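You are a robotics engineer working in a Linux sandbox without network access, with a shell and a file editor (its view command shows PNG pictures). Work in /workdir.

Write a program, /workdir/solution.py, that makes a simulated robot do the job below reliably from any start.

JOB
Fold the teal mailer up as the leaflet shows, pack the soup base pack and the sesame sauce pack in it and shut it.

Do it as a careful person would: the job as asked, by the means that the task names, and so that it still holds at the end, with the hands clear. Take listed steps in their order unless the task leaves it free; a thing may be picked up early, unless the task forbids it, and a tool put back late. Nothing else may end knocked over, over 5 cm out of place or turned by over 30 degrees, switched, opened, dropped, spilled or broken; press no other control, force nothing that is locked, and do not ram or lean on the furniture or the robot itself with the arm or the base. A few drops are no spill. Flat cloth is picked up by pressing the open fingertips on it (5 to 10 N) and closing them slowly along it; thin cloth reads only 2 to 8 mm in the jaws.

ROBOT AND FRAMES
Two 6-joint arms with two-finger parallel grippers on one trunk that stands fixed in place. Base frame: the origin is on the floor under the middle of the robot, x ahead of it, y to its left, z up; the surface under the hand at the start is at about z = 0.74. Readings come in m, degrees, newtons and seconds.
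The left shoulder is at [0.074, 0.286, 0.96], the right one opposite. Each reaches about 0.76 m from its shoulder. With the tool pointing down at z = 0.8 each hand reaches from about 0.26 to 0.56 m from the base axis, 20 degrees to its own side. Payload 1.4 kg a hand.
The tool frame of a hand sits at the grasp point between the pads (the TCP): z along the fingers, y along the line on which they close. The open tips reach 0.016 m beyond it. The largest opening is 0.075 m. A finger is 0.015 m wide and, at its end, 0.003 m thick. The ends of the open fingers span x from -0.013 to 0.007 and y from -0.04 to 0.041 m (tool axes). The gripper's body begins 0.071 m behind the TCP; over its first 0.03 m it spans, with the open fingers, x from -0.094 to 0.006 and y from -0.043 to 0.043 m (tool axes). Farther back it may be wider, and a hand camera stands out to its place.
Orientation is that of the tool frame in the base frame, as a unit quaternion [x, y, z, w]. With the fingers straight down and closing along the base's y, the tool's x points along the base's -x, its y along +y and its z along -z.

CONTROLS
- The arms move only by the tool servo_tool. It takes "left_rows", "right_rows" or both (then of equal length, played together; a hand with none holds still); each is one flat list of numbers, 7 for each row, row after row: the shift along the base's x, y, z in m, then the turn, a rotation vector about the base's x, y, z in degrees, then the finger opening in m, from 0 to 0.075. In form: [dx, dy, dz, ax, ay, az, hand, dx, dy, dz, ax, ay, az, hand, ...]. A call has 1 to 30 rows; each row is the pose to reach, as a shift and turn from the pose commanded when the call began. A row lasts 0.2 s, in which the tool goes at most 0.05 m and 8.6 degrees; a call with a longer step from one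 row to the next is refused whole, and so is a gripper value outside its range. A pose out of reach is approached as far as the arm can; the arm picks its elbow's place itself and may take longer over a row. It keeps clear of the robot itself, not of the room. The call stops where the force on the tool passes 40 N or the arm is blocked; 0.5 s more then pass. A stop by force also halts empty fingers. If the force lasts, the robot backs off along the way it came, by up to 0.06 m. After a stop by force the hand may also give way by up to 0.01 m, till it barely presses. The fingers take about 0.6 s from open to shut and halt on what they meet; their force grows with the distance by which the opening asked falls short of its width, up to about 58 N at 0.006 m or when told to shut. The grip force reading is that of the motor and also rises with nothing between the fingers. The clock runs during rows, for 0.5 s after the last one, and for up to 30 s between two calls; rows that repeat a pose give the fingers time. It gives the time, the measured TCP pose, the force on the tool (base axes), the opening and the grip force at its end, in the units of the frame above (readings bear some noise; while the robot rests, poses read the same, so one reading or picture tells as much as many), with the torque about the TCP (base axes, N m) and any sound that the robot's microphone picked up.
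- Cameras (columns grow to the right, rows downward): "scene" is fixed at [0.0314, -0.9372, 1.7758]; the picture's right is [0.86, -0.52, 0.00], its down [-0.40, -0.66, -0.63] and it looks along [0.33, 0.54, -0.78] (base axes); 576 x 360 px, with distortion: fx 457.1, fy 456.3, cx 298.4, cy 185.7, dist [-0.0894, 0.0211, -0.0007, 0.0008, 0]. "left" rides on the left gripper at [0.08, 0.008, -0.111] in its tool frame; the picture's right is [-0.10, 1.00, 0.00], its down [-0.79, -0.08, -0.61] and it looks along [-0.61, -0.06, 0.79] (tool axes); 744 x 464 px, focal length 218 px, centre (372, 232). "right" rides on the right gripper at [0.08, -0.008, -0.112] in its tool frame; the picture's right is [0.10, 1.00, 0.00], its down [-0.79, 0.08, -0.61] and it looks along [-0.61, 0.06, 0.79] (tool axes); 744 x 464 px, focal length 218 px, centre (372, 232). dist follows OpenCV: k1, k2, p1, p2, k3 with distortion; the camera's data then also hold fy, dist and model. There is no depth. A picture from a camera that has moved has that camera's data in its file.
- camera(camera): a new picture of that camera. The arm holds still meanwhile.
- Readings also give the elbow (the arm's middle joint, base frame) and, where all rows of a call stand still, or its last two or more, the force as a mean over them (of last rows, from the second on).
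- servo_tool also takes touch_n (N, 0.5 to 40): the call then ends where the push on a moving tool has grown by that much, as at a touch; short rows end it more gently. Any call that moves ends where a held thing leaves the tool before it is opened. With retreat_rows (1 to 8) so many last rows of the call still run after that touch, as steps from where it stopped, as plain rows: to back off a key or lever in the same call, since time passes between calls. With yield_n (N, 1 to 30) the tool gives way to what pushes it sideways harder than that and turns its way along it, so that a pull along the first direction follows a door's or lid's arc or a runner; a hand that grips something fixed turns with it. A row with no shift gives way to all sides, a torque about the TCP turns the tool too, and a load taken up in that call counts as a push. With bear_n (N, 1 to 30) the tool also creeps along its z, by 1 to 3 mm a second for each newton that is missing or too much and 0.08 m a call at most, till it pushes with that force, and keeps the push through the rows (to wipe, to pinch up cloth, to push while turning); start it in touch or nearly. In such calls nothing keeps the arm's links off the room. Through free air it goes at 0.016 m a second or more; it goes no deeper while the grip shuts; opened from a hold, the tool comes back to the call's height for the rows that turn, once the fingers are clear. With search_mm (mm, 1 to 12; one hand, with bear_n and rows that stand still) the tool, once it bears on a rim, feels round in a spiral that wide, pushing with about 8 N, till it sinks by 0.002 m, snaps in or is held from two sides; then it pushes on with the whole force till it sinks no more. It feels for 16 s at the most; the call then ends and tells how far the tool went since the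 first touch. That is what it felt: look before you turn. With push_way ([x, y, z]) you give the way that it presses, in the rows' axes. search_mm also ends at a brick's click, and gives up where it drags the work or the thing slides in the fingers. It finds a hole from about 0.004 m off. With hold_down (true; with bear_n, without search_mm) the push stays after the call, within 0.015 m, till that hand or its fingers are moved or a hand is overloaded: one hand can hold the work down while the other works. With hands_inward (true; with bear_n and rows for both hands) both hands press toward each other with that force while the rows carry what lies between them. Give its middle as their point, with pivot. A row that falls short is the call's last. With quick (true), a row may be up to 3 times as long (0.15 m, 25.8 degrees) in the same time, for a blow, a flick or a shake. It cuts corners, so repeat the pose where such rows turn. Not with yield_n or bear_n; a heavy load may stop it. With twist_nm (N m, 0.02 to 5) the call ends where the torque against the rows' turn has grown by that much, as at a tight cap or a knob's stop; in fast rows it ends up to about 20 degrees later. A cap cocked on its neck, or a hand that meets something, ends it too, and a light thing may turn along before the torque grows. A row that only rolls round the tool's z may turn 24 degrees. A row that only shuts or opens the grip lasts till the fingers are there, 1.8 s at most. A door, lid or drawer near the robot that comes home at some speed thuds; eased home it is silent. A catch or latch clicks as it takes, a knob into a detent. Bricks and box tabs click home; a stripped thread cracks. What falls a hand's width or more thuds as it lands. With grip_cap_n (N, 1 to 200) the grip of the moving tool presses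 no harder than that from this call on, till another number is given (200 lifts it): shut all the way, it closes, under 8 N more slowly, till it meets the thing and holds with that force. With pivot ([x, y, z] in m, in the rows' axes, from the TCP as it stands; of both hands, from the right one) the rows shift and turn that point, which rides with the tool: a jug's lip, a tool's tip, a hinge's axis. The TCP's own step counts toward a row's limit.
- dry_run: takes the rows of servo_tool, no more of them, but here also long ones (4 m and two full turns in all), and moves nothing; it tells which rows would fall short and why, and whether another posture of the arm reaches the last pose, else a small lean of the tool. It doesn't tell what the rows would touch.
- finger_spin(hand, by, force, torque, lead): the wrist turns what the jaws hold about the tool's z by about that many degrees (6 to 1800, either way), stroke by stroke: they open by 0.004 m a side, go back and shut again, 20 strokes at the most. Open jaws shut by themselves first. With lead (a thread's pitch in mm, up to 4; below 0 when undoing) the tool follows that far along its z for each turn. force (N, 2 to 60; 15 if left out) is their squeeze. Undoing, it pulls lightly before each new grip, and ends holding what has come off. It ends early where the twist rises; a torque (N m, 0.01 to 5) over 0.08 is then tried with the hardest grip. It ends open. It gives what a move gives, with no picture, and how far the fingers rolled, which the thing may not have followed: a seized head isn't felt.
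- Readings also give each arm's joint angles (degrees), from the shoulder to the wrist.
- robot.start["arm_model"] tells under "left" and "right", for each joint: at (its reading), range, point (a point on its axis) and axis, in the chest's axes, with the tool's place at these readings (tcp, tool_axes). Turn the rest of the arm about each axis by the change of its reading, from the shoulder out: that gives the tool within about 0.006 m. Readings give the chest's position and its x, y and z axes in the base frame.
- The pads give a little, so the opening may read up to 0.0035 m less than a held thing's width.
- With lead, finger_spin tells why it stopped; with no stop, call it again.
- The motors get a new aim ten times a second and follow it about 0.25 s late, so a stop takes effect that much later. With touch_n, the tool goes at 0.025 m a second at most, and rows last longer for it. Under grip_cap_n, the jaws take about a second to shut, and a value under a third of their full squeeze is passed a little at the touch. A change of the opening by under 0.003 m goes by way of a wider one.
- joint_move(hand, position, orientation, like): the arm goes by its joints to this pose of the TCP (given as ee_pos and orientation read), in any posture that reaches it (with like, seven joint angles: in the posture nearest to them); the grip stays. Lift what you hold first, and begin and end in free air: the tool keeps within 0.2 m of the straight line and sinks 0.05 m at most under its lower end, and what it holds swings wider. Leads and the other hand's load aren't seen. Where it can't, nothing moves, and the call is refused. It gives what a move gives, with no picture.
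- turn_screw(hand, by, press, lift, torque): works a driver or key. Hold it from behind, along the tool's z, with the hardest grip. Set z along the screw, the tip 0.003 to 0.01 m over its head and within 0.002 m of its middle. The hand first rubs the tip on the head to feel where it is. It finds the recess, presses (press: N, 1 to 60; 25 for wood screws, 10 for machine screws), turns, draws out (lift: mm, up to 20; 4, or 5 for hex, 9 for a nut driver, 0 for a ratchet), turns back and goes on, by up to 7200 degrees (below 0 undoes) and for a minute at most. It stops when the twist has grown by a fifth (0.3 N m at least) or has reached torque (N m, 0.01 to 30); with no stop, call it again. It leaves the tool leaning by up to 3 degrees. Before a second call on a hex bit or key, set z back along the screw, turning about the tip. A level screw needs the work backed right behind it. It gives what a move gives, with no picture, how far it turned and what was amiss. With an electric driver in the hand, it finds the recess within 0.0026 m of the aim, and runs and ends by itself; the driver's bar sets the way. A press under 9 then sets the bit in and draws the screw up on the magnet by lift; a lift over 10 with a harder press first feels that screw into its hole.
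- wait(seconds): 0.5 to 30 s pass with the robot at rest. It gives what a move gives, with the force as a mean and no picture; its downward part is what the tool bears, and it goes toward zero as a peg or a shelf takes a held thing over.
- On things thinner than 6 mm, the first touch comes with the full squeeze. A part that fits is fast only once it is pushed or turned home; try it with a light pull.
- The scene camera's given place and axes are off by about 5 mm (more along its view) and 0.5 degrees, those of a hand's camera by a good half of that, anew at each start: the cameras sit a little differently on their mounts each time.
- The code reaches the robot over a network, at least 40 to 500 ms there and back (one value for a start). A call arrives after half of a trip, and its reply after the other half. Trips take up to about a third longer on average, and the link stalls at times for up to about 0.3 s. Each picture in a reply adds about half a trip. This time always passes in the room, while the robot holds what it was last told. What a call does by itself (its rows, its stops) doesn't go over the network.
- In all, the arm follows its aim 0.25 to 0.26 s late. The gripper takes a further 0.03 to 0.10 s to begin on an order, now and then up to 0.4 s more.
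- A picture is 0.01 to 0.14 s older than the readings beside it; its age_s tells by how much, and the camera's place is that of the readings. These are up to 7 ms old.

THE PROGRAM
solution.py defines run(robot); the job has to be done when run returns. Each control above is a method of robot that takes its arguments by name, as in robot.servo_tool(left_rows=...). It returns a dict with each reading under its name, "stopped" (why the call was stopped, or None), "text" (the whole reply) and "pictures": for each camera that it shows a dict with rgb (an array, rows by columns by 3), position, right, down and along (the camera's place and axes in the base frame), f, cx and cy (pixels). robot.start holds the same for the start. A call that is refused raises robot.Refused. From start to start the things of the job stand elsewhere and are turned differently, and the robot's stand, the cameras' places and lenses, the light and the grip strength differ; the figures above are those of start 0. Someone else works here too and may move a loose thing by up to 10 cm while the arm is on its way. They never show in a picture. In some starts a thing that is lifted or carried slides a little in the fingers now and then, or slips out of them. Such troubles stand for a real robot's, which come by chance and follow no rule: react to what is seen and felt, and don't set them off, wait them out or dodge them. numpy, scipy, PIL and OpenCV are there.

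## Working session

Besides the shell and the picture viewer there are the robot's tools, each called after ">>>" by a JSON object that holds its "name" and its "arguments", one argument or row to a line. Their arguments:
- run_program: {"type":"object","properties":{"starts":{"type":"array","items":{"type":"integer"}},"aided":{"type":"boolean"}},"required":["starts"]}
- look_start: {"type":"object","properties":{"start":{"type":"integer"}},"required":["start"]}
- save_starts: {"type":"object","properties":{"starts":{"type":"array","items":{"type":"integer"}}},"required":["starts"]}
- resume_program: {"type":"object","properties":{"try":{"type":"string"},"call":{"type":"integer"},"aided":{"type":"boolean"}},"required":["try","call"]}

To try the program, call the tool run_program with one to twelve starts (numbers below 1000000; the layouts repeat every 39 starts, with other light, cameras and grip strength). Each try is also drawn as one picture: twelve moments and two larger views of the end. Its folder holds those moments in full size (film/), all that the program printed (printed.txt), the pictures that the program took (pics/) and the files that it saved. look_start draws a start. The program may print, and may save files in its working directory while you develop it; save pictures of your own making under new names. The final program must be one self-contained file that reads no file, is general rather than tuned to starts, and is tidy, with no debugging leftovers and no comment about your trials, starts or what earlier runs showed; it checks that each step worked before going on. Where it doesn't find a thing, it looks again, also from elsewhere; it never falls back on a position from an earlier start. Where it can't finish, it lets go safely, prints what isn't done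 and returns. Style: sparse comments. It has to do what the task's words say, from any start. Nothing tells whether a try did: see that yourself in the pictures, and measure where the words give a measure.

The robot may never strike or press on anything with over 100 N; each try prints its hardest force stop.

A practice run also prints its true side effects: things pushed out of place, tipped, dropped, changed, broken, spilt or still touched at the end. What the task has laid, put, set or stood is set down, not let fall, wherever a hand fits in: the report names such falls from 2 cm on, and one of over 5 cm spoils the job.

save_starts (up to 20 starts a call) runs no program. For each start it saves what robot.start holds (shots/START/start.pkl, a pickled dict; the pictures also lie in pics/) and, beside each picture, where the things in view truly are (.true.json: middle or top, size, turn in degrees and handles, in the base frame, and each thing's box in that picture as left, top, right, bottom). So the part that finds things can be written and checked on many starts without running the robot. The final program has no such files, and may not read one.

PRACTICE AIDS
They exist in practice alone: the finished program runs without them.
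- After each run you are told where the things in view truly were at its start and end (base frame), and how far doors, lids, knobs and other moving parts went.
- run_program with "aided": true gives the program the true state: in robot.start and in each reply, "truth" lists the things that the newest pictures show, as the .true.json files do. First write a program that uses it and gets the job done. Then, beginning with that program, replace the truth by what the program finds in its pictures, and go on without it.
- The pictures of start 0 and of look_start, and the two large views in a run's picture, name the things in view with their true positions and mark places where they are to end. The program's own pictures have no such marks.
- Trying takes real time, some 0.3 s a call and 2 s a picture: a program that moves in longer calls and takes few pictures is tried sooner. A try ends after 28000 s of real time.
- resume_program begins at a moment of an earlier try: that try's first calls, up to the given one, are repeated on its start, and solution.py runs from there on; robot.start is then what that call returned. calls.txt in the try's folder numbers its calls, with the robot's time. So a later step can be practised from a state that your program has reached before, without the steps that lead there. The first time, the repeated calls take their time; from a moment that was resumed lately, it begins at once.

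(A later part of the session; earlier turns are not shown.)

```bash
cd /workdir && cat src/c_motion.py src/e_room.py
```

```text
class Hands:
    """Moves both hands through true world poses."""

    def __init__(self, robot):
        self.robot, self.reply, self.carrying, self.heard = robot, robot.start, False, ""
        self.arms = {name: Arm(name) for name in SIDE}
        self.sent, self.goal, self.trim = {}, {}, {}
        for name in SIDE:
            self.forget(name, min(WIDE, self.opening(name)))

    def read(self, name):
        return Pose(1000 * np.array(self.reply[name + "_ee_pos"]) - TABLE,
                    Rotation.from_quat(self.reply[name + "_orientation"]).as_matrix())

    def angles(self, name):
        return np.delete(np.array(self.reply[name + "_joint angles"], float), 2)

    def opening(self, name):
        return 1000 * self.reply[name + "_opening"]

    def pose(self, name):
        push = self.goal[name][3:]
        return Pose(*self.arms[name].tool(self.angles(name), push), self.opening(name), *push)

    def forget(self, name, opening):
        """Takes the pose that the hand has as the commanded one."""
        self.sent[name] = self.read(name)
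        self.goal[name] = Pose(*self.arms[name].tool(self.angles(name)), opening)
        self.trim[name] = np.zeros(3)

    def plan(self, paths, step, swing):
        """Splits the hands' paths, waypoint by waypoint, into an equal number of short steps."""
        def steps(a, b):
            return max(stride(a, b, step, swing),
                       np.linalg.norm(b.force - a.force) / 2 + np.linalg.norm(b.torque - a.torque) / 0.3)

        plans = {name: [self.goal[name]] for name in paths}
        for k in range(max(map(len, paths.values()))):
            legs = {name: plans[name][-1:] + self.arms[name].sweep(plans[name][-1], path[min(k, len(path) - 1)])
                    for name, path in paths.items()}
            count = int(np.ceil(max(1, *((len(leg) - 1) * max(map(steps, leg, leg[1:])) for leg in legs.values()))))
            for name, leg in legs.items():
                for t in np.linspace(0, len(leg) - 1, count + 1)[1:-1]:
                    plans[name].append(blend(leg[int(t)], leg[int(t) + 1], t % 1))
                plans[name].append(leg[-1])
        return {name: plan[1:] for name, plan in plans.items()}

    def rows(self, plans, step):
        """The command for each step of the plans, with more rows where a step would be too long for one."""
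        rows = {name: [(self.sent[name], None)] for name in plans}
        for goals in zip(*plans.values()):
            steps = {}
            for name, goal in zip(plans, goals):
                arm = self.arms[name]
                q = arm.limited(arm.aim(goal._replace(p=goal.p + self.trim[name])))
                steps[name] = rows[name][-1][0], Pose(*arm.chain(q)[:2]), goal
            count = 1 + int(max(stride(a, b, min(48, 1.4 * step), 8.4) for a, b, _ in steps.values()))
            for name, (a, b, goal) in steps.items():
                rows[name] += [(blend(a, b, (k + 1) / count), goal) for k in range(count)]
        return {name: row[1:] for name, row in rows.items()}

    def move(self, paths, step=30.0, swing=7.0, rest=0, **options):
        """Plays a list of poses for each hand that is named."""
        for name, path in paths.items():
            if not self.reaches(name, path, -5):
                raise Failed(f"the {name} hand cannot reach that far")
        rows = self.rows({name: plan + plan[-1:] * rest for name, plan in self.plan(paths, step, swing).items()}, step)
        bearing = {name: [goal] for name, goal in self.goal.items() if goal.force.any()}
        while any(rows.values()):
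            if self.send({name: todo[:30] for name, todo in rows.items()}, options):
                rows = {name: todo[30:] for name, todo in rows.items()}
                continue
            let_go = re.search(r"row (\d+).*held thing left", self.reply["text"])
            if not let_go or self.carrying:
                raise Failed(self.reply["stopped"] or "a pose was out of reach")
            plans = {name: [goal for _, goal in todo[int(let_go[1]) - 1:]] for name, todo in rows.items()}
            count = max(map(len, plans.values()))
            rows = self.rows({**{name: goal * count for name, goal in bearing.items()}, **plans}, step)

    def go(self, name, *poses, **options):
        self.move({name: list(poses)}, **options)

    def grip(self, name, opening, rest=3, **options):
        self.go(name, self.goal[name]._replace(opening=opening), rest=rest, **options)

    def wait(self, seconds):
        self.reply = self.robot.wait(seconds=seconds)

    def reaches(self, name, poses, margin):
        arm = self.arms[name]
        return all(arm.slack(arm.aim(pose)) > margin for pose in poses)

    def send(self, batch, options):
        flat = {}
        for name, rows in batch.items():
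            p, R = self.sent[name][:2]
            flat[name + "_rows"] = [float(x) for row, goal in rows for x in
                                    (*(row.p - p) / 1000, *rotvec(row.R @ R.T), np.clip(goal.opening, 0, WIDE) / 1000)]
        self.reply = self.robot.servo_tool(**flat, **options)
        self.heard += "".join(re.findall("heard.*", self.reply["text"]))
        stopped = bool(self.reply["stopped"]) or "out of reach" in self.reply["text"]
        for name, rows in batch.items():
            self.sent[name], self.goal[name] = rows[-1]
        for name in SIDE if self.reply["stopped"] else batch if stopped else ():
            self.forget(name, self.goal[name].opening)
        return not stopped

    def miss(self, name):
        pose, goal = self.pose(name), self.goal[name]
        return pose.p + pose.R @ TIP - goal.p - goal.R @ TIP

    def settle(self, name):
        """Works off what the joints' friction leaves of a move through free air."""
        for _ in range(3):
            if np.linalg.norm(self.miss(name)) < 1:
                break
            self.trim[name] = np.clip(self.trim[name] - 0.9 * self.miss(name), -6, 6)
            self.go(name, self.goal[name])

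    def insist(self, name):
        """Pushes harder while the hand stays short of its goal."""
        for _ in range(2):
            goal = self.goal[name]
            if self.miss(name) @ unit(goal.force) < -4:
                self.go(name, goal._replace(force=1.3 * goal.force), step=6)

    def eased(self, name, pose):
        """The pose with no more force than the soft arm gives within its lead over the tool."""
        arm = self.arms[name]
        lead = np.linalg.norm(arm.chain(arm.aim(pose))[0] - arm.chain(arm.joints(pose))[0])
        return pose._replace(force=pose.force * min(1, 88 / lead))

    def rise(self, name, height):
        pose = Pose(*self.goal[name][:3])
        self.go(name, pose, pose._replace(p=pose.p + (0, 0, height)))


def hull(z):
    return flatten(cv2.convexHull(np.c_[z.real, z.imag].astype(np.float32))[:, 0]) if len(z) else z


class Floorplan:
    """Maps of the table, indexed by points given as complex numbers x + iy."""

    CELL, ORIGIN, SHAPE = 5.0, complex(0, -800), (200, 280)

    def __init__(self, views, mailer):
        """Tells table from floor by its tint next to the blank; clutter is what is white or red."""
        cells, blank = self.cells(), self.cover(map(flatten, mailer.polygons()))
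        layers = np.array([view.from_above(cv2.merge([view.light, view.red, view.blue, view.free]), cells)
                           for view in views])
        colour = np.ma.median(np.ma.masked_where(np.repeat(layers[..., 3:] < 0.9, 3, -1), layers[..., :3]), axis=0)
        colour -= np.ma.median(colour[np.abs(self.distance(blank) - 30) < 15], axis=0)
        light, red, blue = np.moveaxis(colour.filled(0), -1, 0)
        white = (light > 0.55 * np.percentile(light, 98)) & (blue - red < 0.1) & (blue > -0.25)
        white = cv2.morphologyEx(white.astype(np.uint8), cv2.MORPH_OPEN, np.ones((3, 3)))
        clutter = self.cover([hull(cells[self.largest(white, 11)])]) | (red > 0.5)
        table = self.largest(((blue - red < 0.36) & ~colour.mask[..., 0]) | blank)
        self.on_table, self.clear = self.distance(~table) - self.distance(table), self.distance(clutter)

    @staticmethod
    def largest(mask, gap=5):
        """The largest patch of the mask, with small gaps closed."""
        mask = cv2.morphologyEx(mask.astype(np.uint8), cv2.MORPH_CLOSE, np.ones((gap, gap)))
        labels = cv2.connectedComponents(cv2.morphologyEx(mask, cv2.MORPH_OPEN, np.ones((3, 3))))[1]
        return labels == 1 + np.bincount(labels.ravel(), minlength=2)[1:].argmax()

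    @classmethod
    def cells(cls):
        i, j = np.indices(cls.SHAPE)
        return cls.ORIGIN + cls.CELL * (i + 1j * j)

    @classmethod
    def distance(cls, mask):
        return cls.CELL * np.minimum(cv2.distanceTransform((~mask).astype(np.uint8), cv2.DIST_L2, 5), 1000)

    @classmethod
    def cover(cls, polygons):
        mask = np.zeros(cls.SHAPE, np.uint8)
        for polygon in filter(len, polygons):
            z = (np.asarray(polygon) - cls.ORIGIN) / cls.CELL
            cv2.fillPoly(mask, [np.c_[z.imag, z.real].round().astype(np.int32)], 1)
        return mask > 0

    @classmethod
    def read(cls, grid, z):
        z = (np.asarray(z) - cls.ORIGIN) / cls.CELL + (0.5 + 0.5j)
        return grid[np.clip(z.real.astype(int), 0, cls.SHAPE[0] - 1), np.clip(z.imag.astype(int), 0, cls.SHAPE[1] - 1)]


def reach(z):
    """Distance of table points from the seat of the nearer arm."""
    return np.hypot(z.real - 60, np.abs(z.imag) - 300)


class Shoves:
    """Plans how a fingertip on the table slides the flat blank about by pushing square against its edges."""

    HUB, GYRATION, FINGER, RUN_UP = 45j, 135.0, 5.0, 17.0
    RIGHT_EDGES = ((192 + 47j, 1j), (192 - 47j, -1j), (209.7 + 34j, 1), (209.7 - 30j, 1), (24 - 109.7j, -1j),
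                   (75 - 109.7j, -1j), (5 + 261.5j, 1j), (38 + 261.5j, 1j), (72.4 + 228j, 1), (126.2 + 170j, 1),
                   (131.6 - 78j, 1), (131.6 + 78j, 1))
    RIGHT_HULL = (210 + 46j, 210, 210 - 46j, 170 - 50j, 132 - 92j, 107 - 107j, 40 - 110j, 170 + 50j, 132 + 92j,
                  126 + 153j, 126 + 185j, 70 + 248j, 51 + 262j, 15 + 262j)

    def __init__(self, plan, packs=()):
        edges = [*self.RIGHT_EDGES, *((-np.conj(p), -np.conj(n)) for p, n in self.RIGHT_EDGES)]
        self.moves = [self.slide(p, n, length) for p, n in edges for length in (10, 22, 45, 80, 130)]
        self.hull = np.r_[self.RIGHT_HULL, -np.conj(self.RIGHT_HULL)]
        cells, from_packs = plan.cells(), plan.distance(plan.cover(packs))
        self.room = np.minimum(plan.clear, from_packs) - 12
        self.room = np.minimum(self.room, cells.real - 130)
        self.footing = plan.on_table - 50
        self.finger_fits = ((plan.on_table > 12) & (plan.clear > 55) & (from_packs > 30) & (cells.real > 225)
                            & (reach(cells) < 590) & (reach(cells) > 190))

    @classmethod
    def slide(cls, point, normal, length):
        """The blank's shift and turn, and the finger's track, in five stages of one push (box frame)."""
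        arm = point - cls.HUB
        rate = (np.conj(arm) * -normal).imag / cls.GYRATION ** 2
        turns = np.exp(1j * rate * np.linspace(0, length, 5) / abs(1j * rate * arm - normal))
        shifts = cls.HUB * (1 - turns) - normal * (turns - 1) / (1j * rate)
        return shifts, turns, np.r_[point + cls.RUN_UP * normal, shifts + turns * (point + cls.FINGER * normal)]

    def margin(self, z, e):
        room = Floorplan.read(self.room, z[..., None] + e[..., None] * self.hull).min(-1)
        return np.minimum(room, Floorplan.read(self.footing, z + e * self.HUB))

    @staticmethod
    def error(z, e, goal):
        return np.hypot(np.abs(z - goal[0]) / 14, np.angle(e / goal[1], deg=True) / 5)

    def search(self, start, goal, width=250):
        """A short list of (place, turn, move) that brings the blank from start to goal, or as near as found."""
        shifts, turns, tracks = map(np.array, zip(*self.moves))
        z, e, routes = np.array([start[0]]), np.array([start[1]]), [[]]
        best = float(self.error(*start, goal)), []
        while best[0] > 0.7 and routes and len(routes[0]) < 16:
            fits = Floorplan.read(self.finger_fits, z[:, None, None] + e[:, None, None] * tracks).all(-1)
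            i, k = np.nonzero(fits)
            zs, es = z[i, None] + e[i, None] * shifts[k, 1:], e[i, None] * turns[k, 1:]
            free = self.margin(zs, es).min(-1) >= np.minimum(self.margin(z, e), 0)[i]
            i, k, zs, es = i[free], k[free], zs[free, -1], es[free, -1]
            errors = self.error(zs, es, goal)
            order = np.argsort(errors)
            kind = np.round(zs / 20) + 1000 * np.round(np.angle(es, deg=True) / 8)
            keep = order[np.sort(np.unique(kind[order], return_index=True)[1])[:width]]
            routes = [routes[i[n]] + [(z[i[n]], e[i[n]], self.moves[k[n]])] for n in keep]
            z, e = zs[keep], es[keep]
            if routes and errors[keep[0]] < best[0] - 0.2:
                best = errors[keep[0]], routes[0]
        return best[1]


def find_blank(views):
    """The pose at which the flat blank covers most teal in the views from above, and the share that it covers."""
    teal = np.clip(sum(view.from_above(view.teal, Floorplan.cells()) for view in views), -1, 1)
    best = Mailer(), 0.0
    for yaw in range(-180, 180, 5):
        shape = np.zeros((121, 121), np.float32)
        for polygon in Mailer(yaw=yaw).polygons():
            cv2.fillPoly(shape, [(polygon[:, 1::-1] / Floorplan.CELL + 60.5).astype(np.int32)], 1)
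        pattern = 1.5 * shape - 0.5 * cv2.dilate(shape, np.ones((11, 11)))
        match = cv2.filter2D(teal, -1, pattern / shape.sum(), borderType=cv2.BORDER_CONSTANT)
        if match.max() > best[1]:
            place = Floorplan.cells().flat[match.argmax()]
            best = Mailer(x=place.real, y=place.imag, yaw=yaw), match.max()
    return best


PACK_SIZE = vec(90, 52, 17)
PACK_IS_YELLOW = {"soup base pack": True, "sesame sauce pack": False}
Pack = namedtuple("Pack", "place yaw")


def corners(pack):
    return pack.place + spin(pack.yaw) * flatten(PACK_SIZE[:2] / 2 * [(1, 1), (-1, 1), (-1, -1), (1, -1)])


def pack_pixels(view, name):
    coloured = (view.blue < -0.08) & (0.32 * view.red + 0.68 * view.blue < -0.2)
    return (coloured & ((view.red > 1.3 * view.blue - 0.1) == PACK_IS_YELLOW[name])) * view.free


def find_pack(views, name, base=0.0):
    """Where the pack lies, and whether a near view shows all of it lying flat at this height. None if it is not seen."""
    masks, cells = [pack_pixels(view, name) for view in views], Floorplan.cells()
    votes = cv2.blur(sum(view.from_above(mask, cells, base + 10) for view, mask in zip(views, masks)), (11, 11))
    if votes.max() < 0.2:
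        return None, False
    rough = cells.flat[votes.argmax()]
    patch = rough + flatten(np.moveaxis(np.indices((180, 180)), 0, -1) - 90)
    best = Pack(rough, 0.0), 99.0
    for view, mask in zip(views, masks):
        # Cast onto the level of its top, and onto that down to which its sides show, the pack is what both share.
        shared = True
        for z in np.linspace(PACK_SIZE[2], 0, 3):
            outline = np.argwhere(Floorplan.largest(view.from_above(mask, patch, base + z) > 0.5).T)
            if len(outline) < 500 or view.p[2] > 700:
                break
            shared &= cv2.fillConvexPoly(np.zeros(patch.shape, np.uint8), cv2.convexHull(outline), 1) > 0
            middle, (a, b), yaw = cv2.minAreaRect(np.argwhere(shared))
            misfit = np.abs(vec(max(a, b), min(a, b)) + 1 - PACK_SIZE[:2]).max()
            if misfit < best[1]:
                best = Pack(patch[0, 0] + complex(*middle), yaw + 90 * (b > a)), misfit
    return best[0], best[1] < 9
```

```bash
cd /workdir && cat src/d_sight.py src/f_eyes.py
```

```text
class View:
    """A picture, its camera's pose and the measures of colour that are taken from it."""

    def __init__(self, picture, pose, blinds):
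        self.p, self.R = pose
        self.focal = vec(picture["f"], picture.get("fy", picture["f"]))
        self.centre = vec(picture["cx"], picture["cy"]) - 0.5
        self.barrel = picture.get("dist", (0, 0))[:2]
        rgb = cv2.GaussianBlur(np.asarray(picture["rgb"], np.float32), (0, 0), 0.9)
        self.size = np.array(rgb.shape[1::-1])
        red, self.light, blue = cv2.split(np.log(rgb + 4))
        self.red, self.blue = red - self.light, blue - self.light
        self.free = np.ones(rgb.shape[:2], np.float32)
        for points in blinds:
            uv = self.project(points[(points - self.p) @ self.R[:, 2] > 5])
            if len(uv) > 2:
                cv2.fillConvexPoly(self.free, cv2.convexHull(uv.astype(np.int32)), 0)
        self.free = cv2.erode(self.free, np.ones((13, 13)), borderValue=0)
        packs = cv2.morphologyEx((self.blue < -0.15).astype(np.float32), cv2.MORPH_OPEN, np.ones((4, 4)))
        self.open = self.free * (1 - cv2.dilate(packs, np.ones((5, 5))))
        self.teal = np.clip((-0.32 * self.red - 0.68 * self.blue - 0.125) / 0.06, -1, 1) * self.open
        self.coarse = cv2.resize(self.teal, None, fx=0.5, fy=0.5, interpolation=cv2.INTER_AREA)
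        level = cv2.GaussianBlur(rgb[..., 1], (0, 0), 5) + 20
        self.slopes = cv2.merge([slope / level for mix in ((-19.0, 22.0, -5.0), (5.0, 8.0, 7.0))
                                 for slope in np.gradient(rgb @ np.float32(mix))[::-1]])

    def project(self, points):
        local = (points - self.p) @ self.R
        xy = np.clip(local[..., :2] / np.maximum(local[..., 2:], 1), -20, 20)
        r2 = (xy * xy).sum(-1, keepdims=True)
        return xy * (1 + self.barrel[0] * r2 + self.barrel[1] * r2 * r2) * self.focal + self.centre

    @staticmethod
    def sample(image, uv):
        grid = uv.reshape(-1, *uv.shape[-2:]).astype(np.float32)
        return cv2.remap(image, grid, None, cv2.INTER_LINEAR).reshape(uv.shape[:-1] + image.shape[2:])

    def from_above(self, image, cells, height=0.0):
        return self.sample(image, self.project(raised(cells, height)))


class Tracker:
    """Fits the jointed model of the mailer to pictures."""

    SPACING, CORNER = 5.0, vec(-220, -120)

    def __init__(self):
        names = list(PANELS)
        self.owner = np.full((400, 440), -1, np.int32)
        for k, panel in enumerate(PANELS.values()):
            cv2.fillPoly(self.owner, [(panel.outline - self.CORNER).round().astype(np.int32)], k)
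        samples = []
        for k, (name, panel) in enumerate(PANELS.items()):
            for a, b in zip(panel.outline, np.roll(panel.outline, -1, 0)):
                count, outward = round(np.linalg.norm(b - a) / self.SPACING), unit(b - a)[::-1] * (1, -1)
                for point in np.linspace(a, b, 2 * count + 1)[1::2]:
                    other = self.owned_by(point + 1.2 * outward)
                    crease = other >= 0 and names[other] == panel.parent
                    if other < 0 or PANELS[names[other]].parent != name:
                        samples.append(((*point, CARD / 2), (*outward, 0), k, other if crease else k))
        self.points, self.outward, self.panel, self.other = map(np.array, zip(*samples))
        self.crease = self.panel != self.other
        self.along = np.cross(self.outward, (0, 0, 1))

    def owned_by(self, xy):
        cell = np.clip(xy - self.CORNER + 0.5, 0, (439, 399)).astype(int)
        return self.owner[cell[..., 1], cell[..., 0]]

    def rim(self, view, R, t):
        """World points of the panels' edges, on the face of the card that the camera sees."""
        normal = R[:, :, 2]
        side = np.sign(((view.p - t) * normal).sum(1) - CARD / 2)
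        a, b = normal[self.panel], normal[self.other]
        lift = np.minimum(side[self.panel], side[self.other]) * CARD / 2 / (1 + np.abs((a * b).sum(1)))
        return np.einsum("nij,nj->ni", R[self.panel], self.points) + t[self.panel] + lift[:, None] * (a + b)

    def edges(self, view, mailer):
        """The edge points in sight: their numbers, pixels, outward normals and lengths in the picture."""
        R, t = mailer.frames()
        points = self.rim(view, R, t)
        flat = (np.r_[[view.p], points] - t[:, None]) @ R - (0, 0, CARD / 2)
        eye, ends = flat[:, :1], flat[:, 1:]
        k, n = np.nonzero(ends[..., 2] * np.sign(eye[..., 2]) < -1.7)
        ray = ends[k, n] - eye[k, 0]
        seen = ~self.crease | ((R[self.panel, :, 2] * R[self.other, :, 2]).sum(1) < cos(25))
        seen[n[self.owned_by(eye[k, 0, :2] - ray[:, :2] * eye[k, 0, 2:] / ray[:, 2:]) == k]] = False
        uv = view.project(points)
        index = np.flatnonzero(seen & (view.sample(view.open, uv) > 0.5))
        along, outward = (view.project(points[index] + np.einsum("nij,nj->ni", R[self.panel[index]], v[index]))
                          - uv[index] for v in (self.along, self.outward))
        normal = unit(along[:, ::-1] * (1, -1))
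        normal *= np.sign((normal * outward).sum(1, keepdims=True))
        return index, uv[index], normal, self.SPACING * np.linalg.norm(along, axis=1)

    def contrast(self, view, index, uv, normal, shading):
        """How much each pixel looks like the edge: teal ends there, or the shade changes."""
        slopes = view.sample(view.slopes, uv)
        tint, shade = (slopes[..., :2] * normal).sum(-1), (slopes[..., 2:] * normal).sum(-1)
        return np.maximum(np.where(self.crease[index], np.abs(tint), -tint), 0) + shading * np.abs(shade)

    def score(self, views, mailer):
        total, polygons = 0.0, mailer.polygons()
        for view in views:
            mask = np.zeros(view.coarse.shape, np.uint8)
            for polygon in polygons:
                cv2.fillPoly(mask, [(8 * view.project(polygon) - 4).astype(np.int32)], 1, shift=4)
            total += 0.4 * cv2.mean(view.coarse, mask)[0] * cv2.countNonZero(mask)
            index, uv, normal, length = self.edges(view, mailer)
            if len(index):
                total += (np.tanh(self.contrast(view, index, uv, normal, 0.5)) - 0.4) @ length
        return total

    def climb(self, views, mailer, size):
        best = self.score(views, mailer)
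        while size > 1:
            trials = [mailer.plus([key], [sign * size * scale])
                      for key, scale in (("x", 1), ("y", 1), ("yaw", 0.5)) for sign in (1, -1)]
            scores = [self.score(views, trial) for trial in trials]
            if max(scores) > best:
                best, mailer = max(scores), trials[np.argmax(scores)]
            else:
                size /= 2
        return mailer

    def search(self, views, mailer, ranges):
        """Tries the pose and, fold by fold, the whole range of each."""
        for size in (12, 6):
            mailer = self.climb(views, mailer, size)
            for name, (low, high) in ranges.items():
                trials = [mailer.but({name: angle}) for angle in np.arange(low, high + 1, 3 if name == "back" else 6)]
                if name == "back":
                    trials = [trial.rocked(tipped) for trial in trials for tipped in (False, True)]
                mailer = max([mailer] + trials, key=lambda trial: self.score(views, trial))
        return mailer

    def matches(self, view, mailer, span, shading):
        index, uv, normal, length = self.edges(view, mailer)
        if not len(index):
            return index, uv, normal, length
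        offsets = np.arange(-span - 0.5, span + 0.6, 0.5)[:, None]
        line = uv + offsets[..., None] * normal
        contrast = self.contrast(view, index, line, normal, shading) * view.sample(view.open, line)
        k = (contrast * np.exp(-0.5 * (offsets / span) ** 2))[1:-1].argmax(0) + 1
        before, peak, after = (contrast[k + d, np.arange(len(k))] for d in (-1, 0, 1))
        offset = offsets[k, 0] + np.clip(0.25 * (after - before) / np.maximum(2 * peak - before - after, 1e-6), -0.5, 0.5)
        return index, uv + offset[:, None] * normal, normal, np.clip(2 * peak - 0.6, 0, 1)

    def refine(self, views, mailer, spreads, spans, shading=0.5):
        """Draws the model's edges onto those of the pictures. Returns it and the share of edges that agree."""
        keys, spread = list(spreads), vec(*spreads.values())
        moved = np.zeros(len(keys))
        for span in spans:
            found = [self.matches(view, mailer.plus(keys, moved), span, shading) for view in views]
            strength = np.concatenate([match[3] for match in found])

            def gaps(steps):
                frames = mailer.plus(keys, steps).frames()
                return np.concatenate([((view.project(self.rim(view, *frames)[index]) - uv) * normal).sum(1)
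                                       for view, (index, uv, normal, _) in zip(views, found)])

            gap = gaps(moved)
            slope = np.clip([(gaps(moved + 1e-3 * e) - gap) * 1e3 for e in np.eye(len(keys))], -30, 30)
            for scale in (2, 3, 4, 5):
                weighted = slope * strength / (1 + (gap * scale / span) ** 2) * (3 / span) ** 2
                step = -np.linalg.solve(weighted @ slope.T + np.diag(spread ** -2), weighted @ gap + moved / spread ** 2)
                moved, gap = moved + step, gap + step @ slope
        return mailer.plus(keys, moved), (strength * (np.abs(gap) < 1.5)).sum() / max(len(gap), 100)

    def fit(self, views, mailer, ranges, wide=False):
        """The best fit from near the expected pose or, if wide, from all round it, and its agreement."""
        starts = mailer.stances()
        if wide:
            starts += [self.climb(views, start.plus(("x", "y", "yaw"), step), 40) for start in starts
                       for step in ((0, 0, 30), (0, 0, -30), (70, 0, 0), (-70, 0, 0), (0, 70, 0), (0, -70, 0))]
        guess = max((self.search(views, start, ranges) for start in starts), key=partial(self.score, views))
        spreads = dict(x=10, y=10, yaw=4, **{name: 8 for name in PANELS if name in ranges or guess[name]})
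        return self.refine(views, guess, spreads, (6, 4, 2.5, 2.5))


class Eyes(Hands):
    """Takes pictures, calibrates the arms on the flat blank and keeps track of the mailer."""

    # Where both hands look at the mailer from: ahead of it, to its side, height, lean and pitch.
    LOOKOUTS = ((-20, 190, 150, 50, 0), (-50, 125, 225, 22, 8), (-80, 180, 110, 60, 25), (30, 160, 200, 35, 0))

    def __init__(self, robot):
        super().__init__(robot)
        self.tracker, self.mailer = Tracker(), Mailer()
        self.rounds, self.views, self.random = [], [], np.random.default_rng(0)

    def view(self, name):
        picture = self.robot.camera(camera=name)["pictures"][name]
        if name in SIDE:
            pose = self.arms[name].camera(self.angles(name), self.goal[name][3:])
        else:
            pose = 1000 * vec(*picture["position"]) - TABLE, vec(*(picture[k] for k in ("right", "down", "along"))).T
        return View(picture, pose, [part for hand, arm in self.arms.items()
                                    for part in arm.parts(self.pose(hand))[hand == name:]])

    def obstacles(self):
        shelf = raised(SHELF + 1j * np.arange(-330, 331, 20), vec(65, 100, 130)[:, None])
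        return np.concatenate([*(dots(mailer.polygons()) for mailer in self.mailer.stances()), *shelf])

    def route(self, name, end):
        """The shortest of some ways to a pose on which the hand keeps clear of everything."""
        arm, start, obstacles = self.arms[name], Pose(*self.goal[name][:3]), self.obstacles()
        ends = [(pose, arm.clearance(pose, obstacles) - 3) for pose in (start, end)]

        def margin(pose):
            need = min(22, *(room + stride(pose, near, 5, 2) for near, room in ends))
            return min(arm.clearance(pose, obstacles) - need, 3 * arm.slack(arm.solve(pose.p, pose.R)) + 9)

        def detours(pose):
            shifts = vec((0, 0, 70), (0, 80, 30), (-70, 30, 30), (0, 40, 130), (0, 170, 50), (-90, 120, 50))
            return [[]] + [[pose._replace(p=pose.p + shift * (1, SIDE[name], 1))] for shift in shifts]

        ways = sorted((first + second + [end] for first, second in product(detours(start), detours(end))),
                      key=lambda way: sum(stride(a, b, 45, 8) for a, b in zip([start] + way, way)))
        return next((way for least, way in product((0, -10, -25), ways)
                     if all(margin(pose) > least for pose in self.plan({name: way}, 35, 14)[name])), [end])

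    def enter(self, poses, **options):
        """Takes hands to new poses through free air."""
        self.trim.update(dict.fromkeys(poses, np.zeros(3)))
        self.move({name: self.route(name, pose) for name, pose in poses.items()}, 42, 7.8, **options)

    def parked(self, name, aside=0.0):
        s = SIDE[name]
        return tip_at(self.arms[name].seat + rot("z", s * aside) @ (230, 90 * s, -30), rot("z", s * (aside - 50)) @ DOWN, WIDE)

    def park(self, *names):
        self.enter({name: self.parked(name) for name in names})

    def approach(self, name, pose, **options):
        """Takes one hand to a pose, and the other out of its way."""
        aside = np.interp(-SIDE[name] * pose.p[1], (90, 190), (0, 38))
        self.enter({name: pose, OTHER[name]: self.parked(OTHER[name], aside)}, **options)

    def survey(self, shift=0.0):
        """Views of the whole table."""
        views = []
        for x, y, z, tilt in ((280, 230, 220, -5), (330, 150, 250, 20)):
            self.enter({name: tip_at((x, y * s - 60 + shift, z), rot("y", -tilt) @ DOWN, WIDE)
                        for name, s in SIDE.items()}, rest=1)
            views += [self.view(name) for name in SIDE]
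        self.park(*SIDE)
        return views + [self.view("scene")]

    def look(self, ranges, pairs=2):
        """Finds the mailer's pose and its folds. Those in ranges may have changed by much."""
        x, y = np.clip((self.mailer["x"], self.mailer["y"]), (340, -100), (420, 50))
        views = []
        for ahead, out, height, lean, pitch in self.LOOKOUTS:
            with suppress(Failed):
                self.enter({name: tip_at((max(x + ahead, 300), y + s * out, height),
                                         rot("y", -pitch) @ rot("x", -s * lean) @ DOWN, WIDE)
                            for name, s in SIDE.items()}, rest=1)
            views += [self.view(name) for name in SIDE]
            if len(views) >= 2 * pairs:
                fit, agreement = self.tracker.fit(views, self.mailer, ranges, wide=len(views) > 2 * pairs)
                if agreement > 0.6:
                    break
        if agreement < 0.45:
            raise Failed("the mailer is not to be made out")
        self.mailer, self.views = fit, views

    def viewpoints(self, name, count):
        """Poses with very different wrist angles from which the hand's camera sees the blank."""
        arm, random, (B, origin) = self.arms[name], self.random, self.mailer.frame()
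        middle, far = origin + B @ (0, 45, 0), np.concatenate(self.mailer.polygons())[:, 0].max()
        poses, angles = [], []
        for _ in range(1500):
            tilt, lean, roll, distance = random.uniform((-30, -50, -105, 230), (60, 50, 105, 350))
            R = rot("z", heading(middle - arm.seat)) @ rot("y", -tilt) @ rot("x", lean) @ rot("z", roll) @ DOWN
            p = middle - R @ (distance * vec(-sin(17), 0, cos(17)) + arm.mount[0]) + random.uniform(-35, 35, 3)
            q = arm.solve(p, R)
            if arm.slack(q) > 12:
                body = np.concatenate(arm.parts(Pose(p, R, WIDE))[:5])
                if body[:, 2].min() > 65 and 185 < body[:, 0].min() and body[:, 0].max() < far:
                    poses.append(Pose(p, R, WIDE))
                    angles.append(q * (1, 1, 1, 1, 1, 0.6))
        gaps, chosen = np.full(len(poses), np.inf), []
        for _ in range(min(count, len(poses))):
            chosen.append(gaps.argmax())
            gaps = np.minimum(gaps, np.linalg.norm(angles - angles[chosen[-1]], axis=1))
        return [poses[k] for k in sorted(chosen, key=lambda k: angles[k][5])]

    def sight_blank(self, name):
        """The pose of the hand's camera in the box frame, or None if the picture does not show it well."""
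        view = self.view(name)
        guess = self.tracker.climb([view], self.mailer, 24)
        spreads = dict(x=30, y=30, z=20, yaw=8, pitch=5, roll=5)
        fit, agreement = self.tracker.refine([view], guess, spreads, (20, 14, 9, 6, 4, 2.5, 2.5), shading=0)
        B, origin = fit.frame()
        return (B.T @ (view.p - origin), B.T @ view.R) if agreement > 0.55 else None

    def adjust(self, rounds):
        """Fits the arms' errors and the blank's pose in each round. Returns the errors and each sighting's misfit."""
        size = 2 * len(Arm.SPREAD)

        def errors(x):
            return dict(zip(SIDE, x[:size].reshape(2, -1) * Arm.SPREAD))

        def misfits(x):
            rows = []
            for (blank, sightings), shift in zip(rounds, x[size:].reshape(-1, 3) * (30, 30, 5)):
                B, origin = blank.plus(("x", "y", "yaw"), shift).frame()
                for name, q, (seen_p, seen_R) in sightings:
                    p, R = self.arms[name].camera(q, errors=errors(x)[name])
                    rows.append(np.r_[p - origin - B @ seen_p + 150 * (R - B @ seen_R)[:, 2],
                                      4 * rotvec(R @ (B @ seen_R).T)])
            return np.array(rows)

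        start = np.r_[np.ravel([arm.errors / Arm.SPREAD for arm in self.arms.values()]), np.zeros(3 * len(rounds))]
        x = least_squares(lambda x: np.r_[misfits(x).ravel() / 0.6, x], start, max_nfev=3, x_scale=100).x
        return errors(x), np.linalg.norm(misfits(x), axis=1)

    def calibrate(self, count=10):
        sightings = []
        for name in SIDE:
            for pose in self.viewpoints(name, count):
                try:
                    self.approach(name, pose, rest=2)
                except Failed:
                    continue
                seen = self.sight_blank(name)
                if seen:
                    sightings.append((name, self.angles(name), seen))
            self.park(name)
        for _ in range(4):
            if min([name for name, *_ in sightings].count(name) for name in SIDE) < count / 2:
                break
            rounds = self.rounds + [(self.mailer, sightings)]
            errors, misfits = self.adjust(rounds)
            misfits = misfits[-len(sightings):]
            if misfits.max() < 3.5:
                self.rounds = rounds
                for name, arm in self.arms.items():
                    arm.errors = errors[name]
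                return
            del sightings[misfits.argmax()]
        raise Failed("the sightings of the blank do not agree")
```

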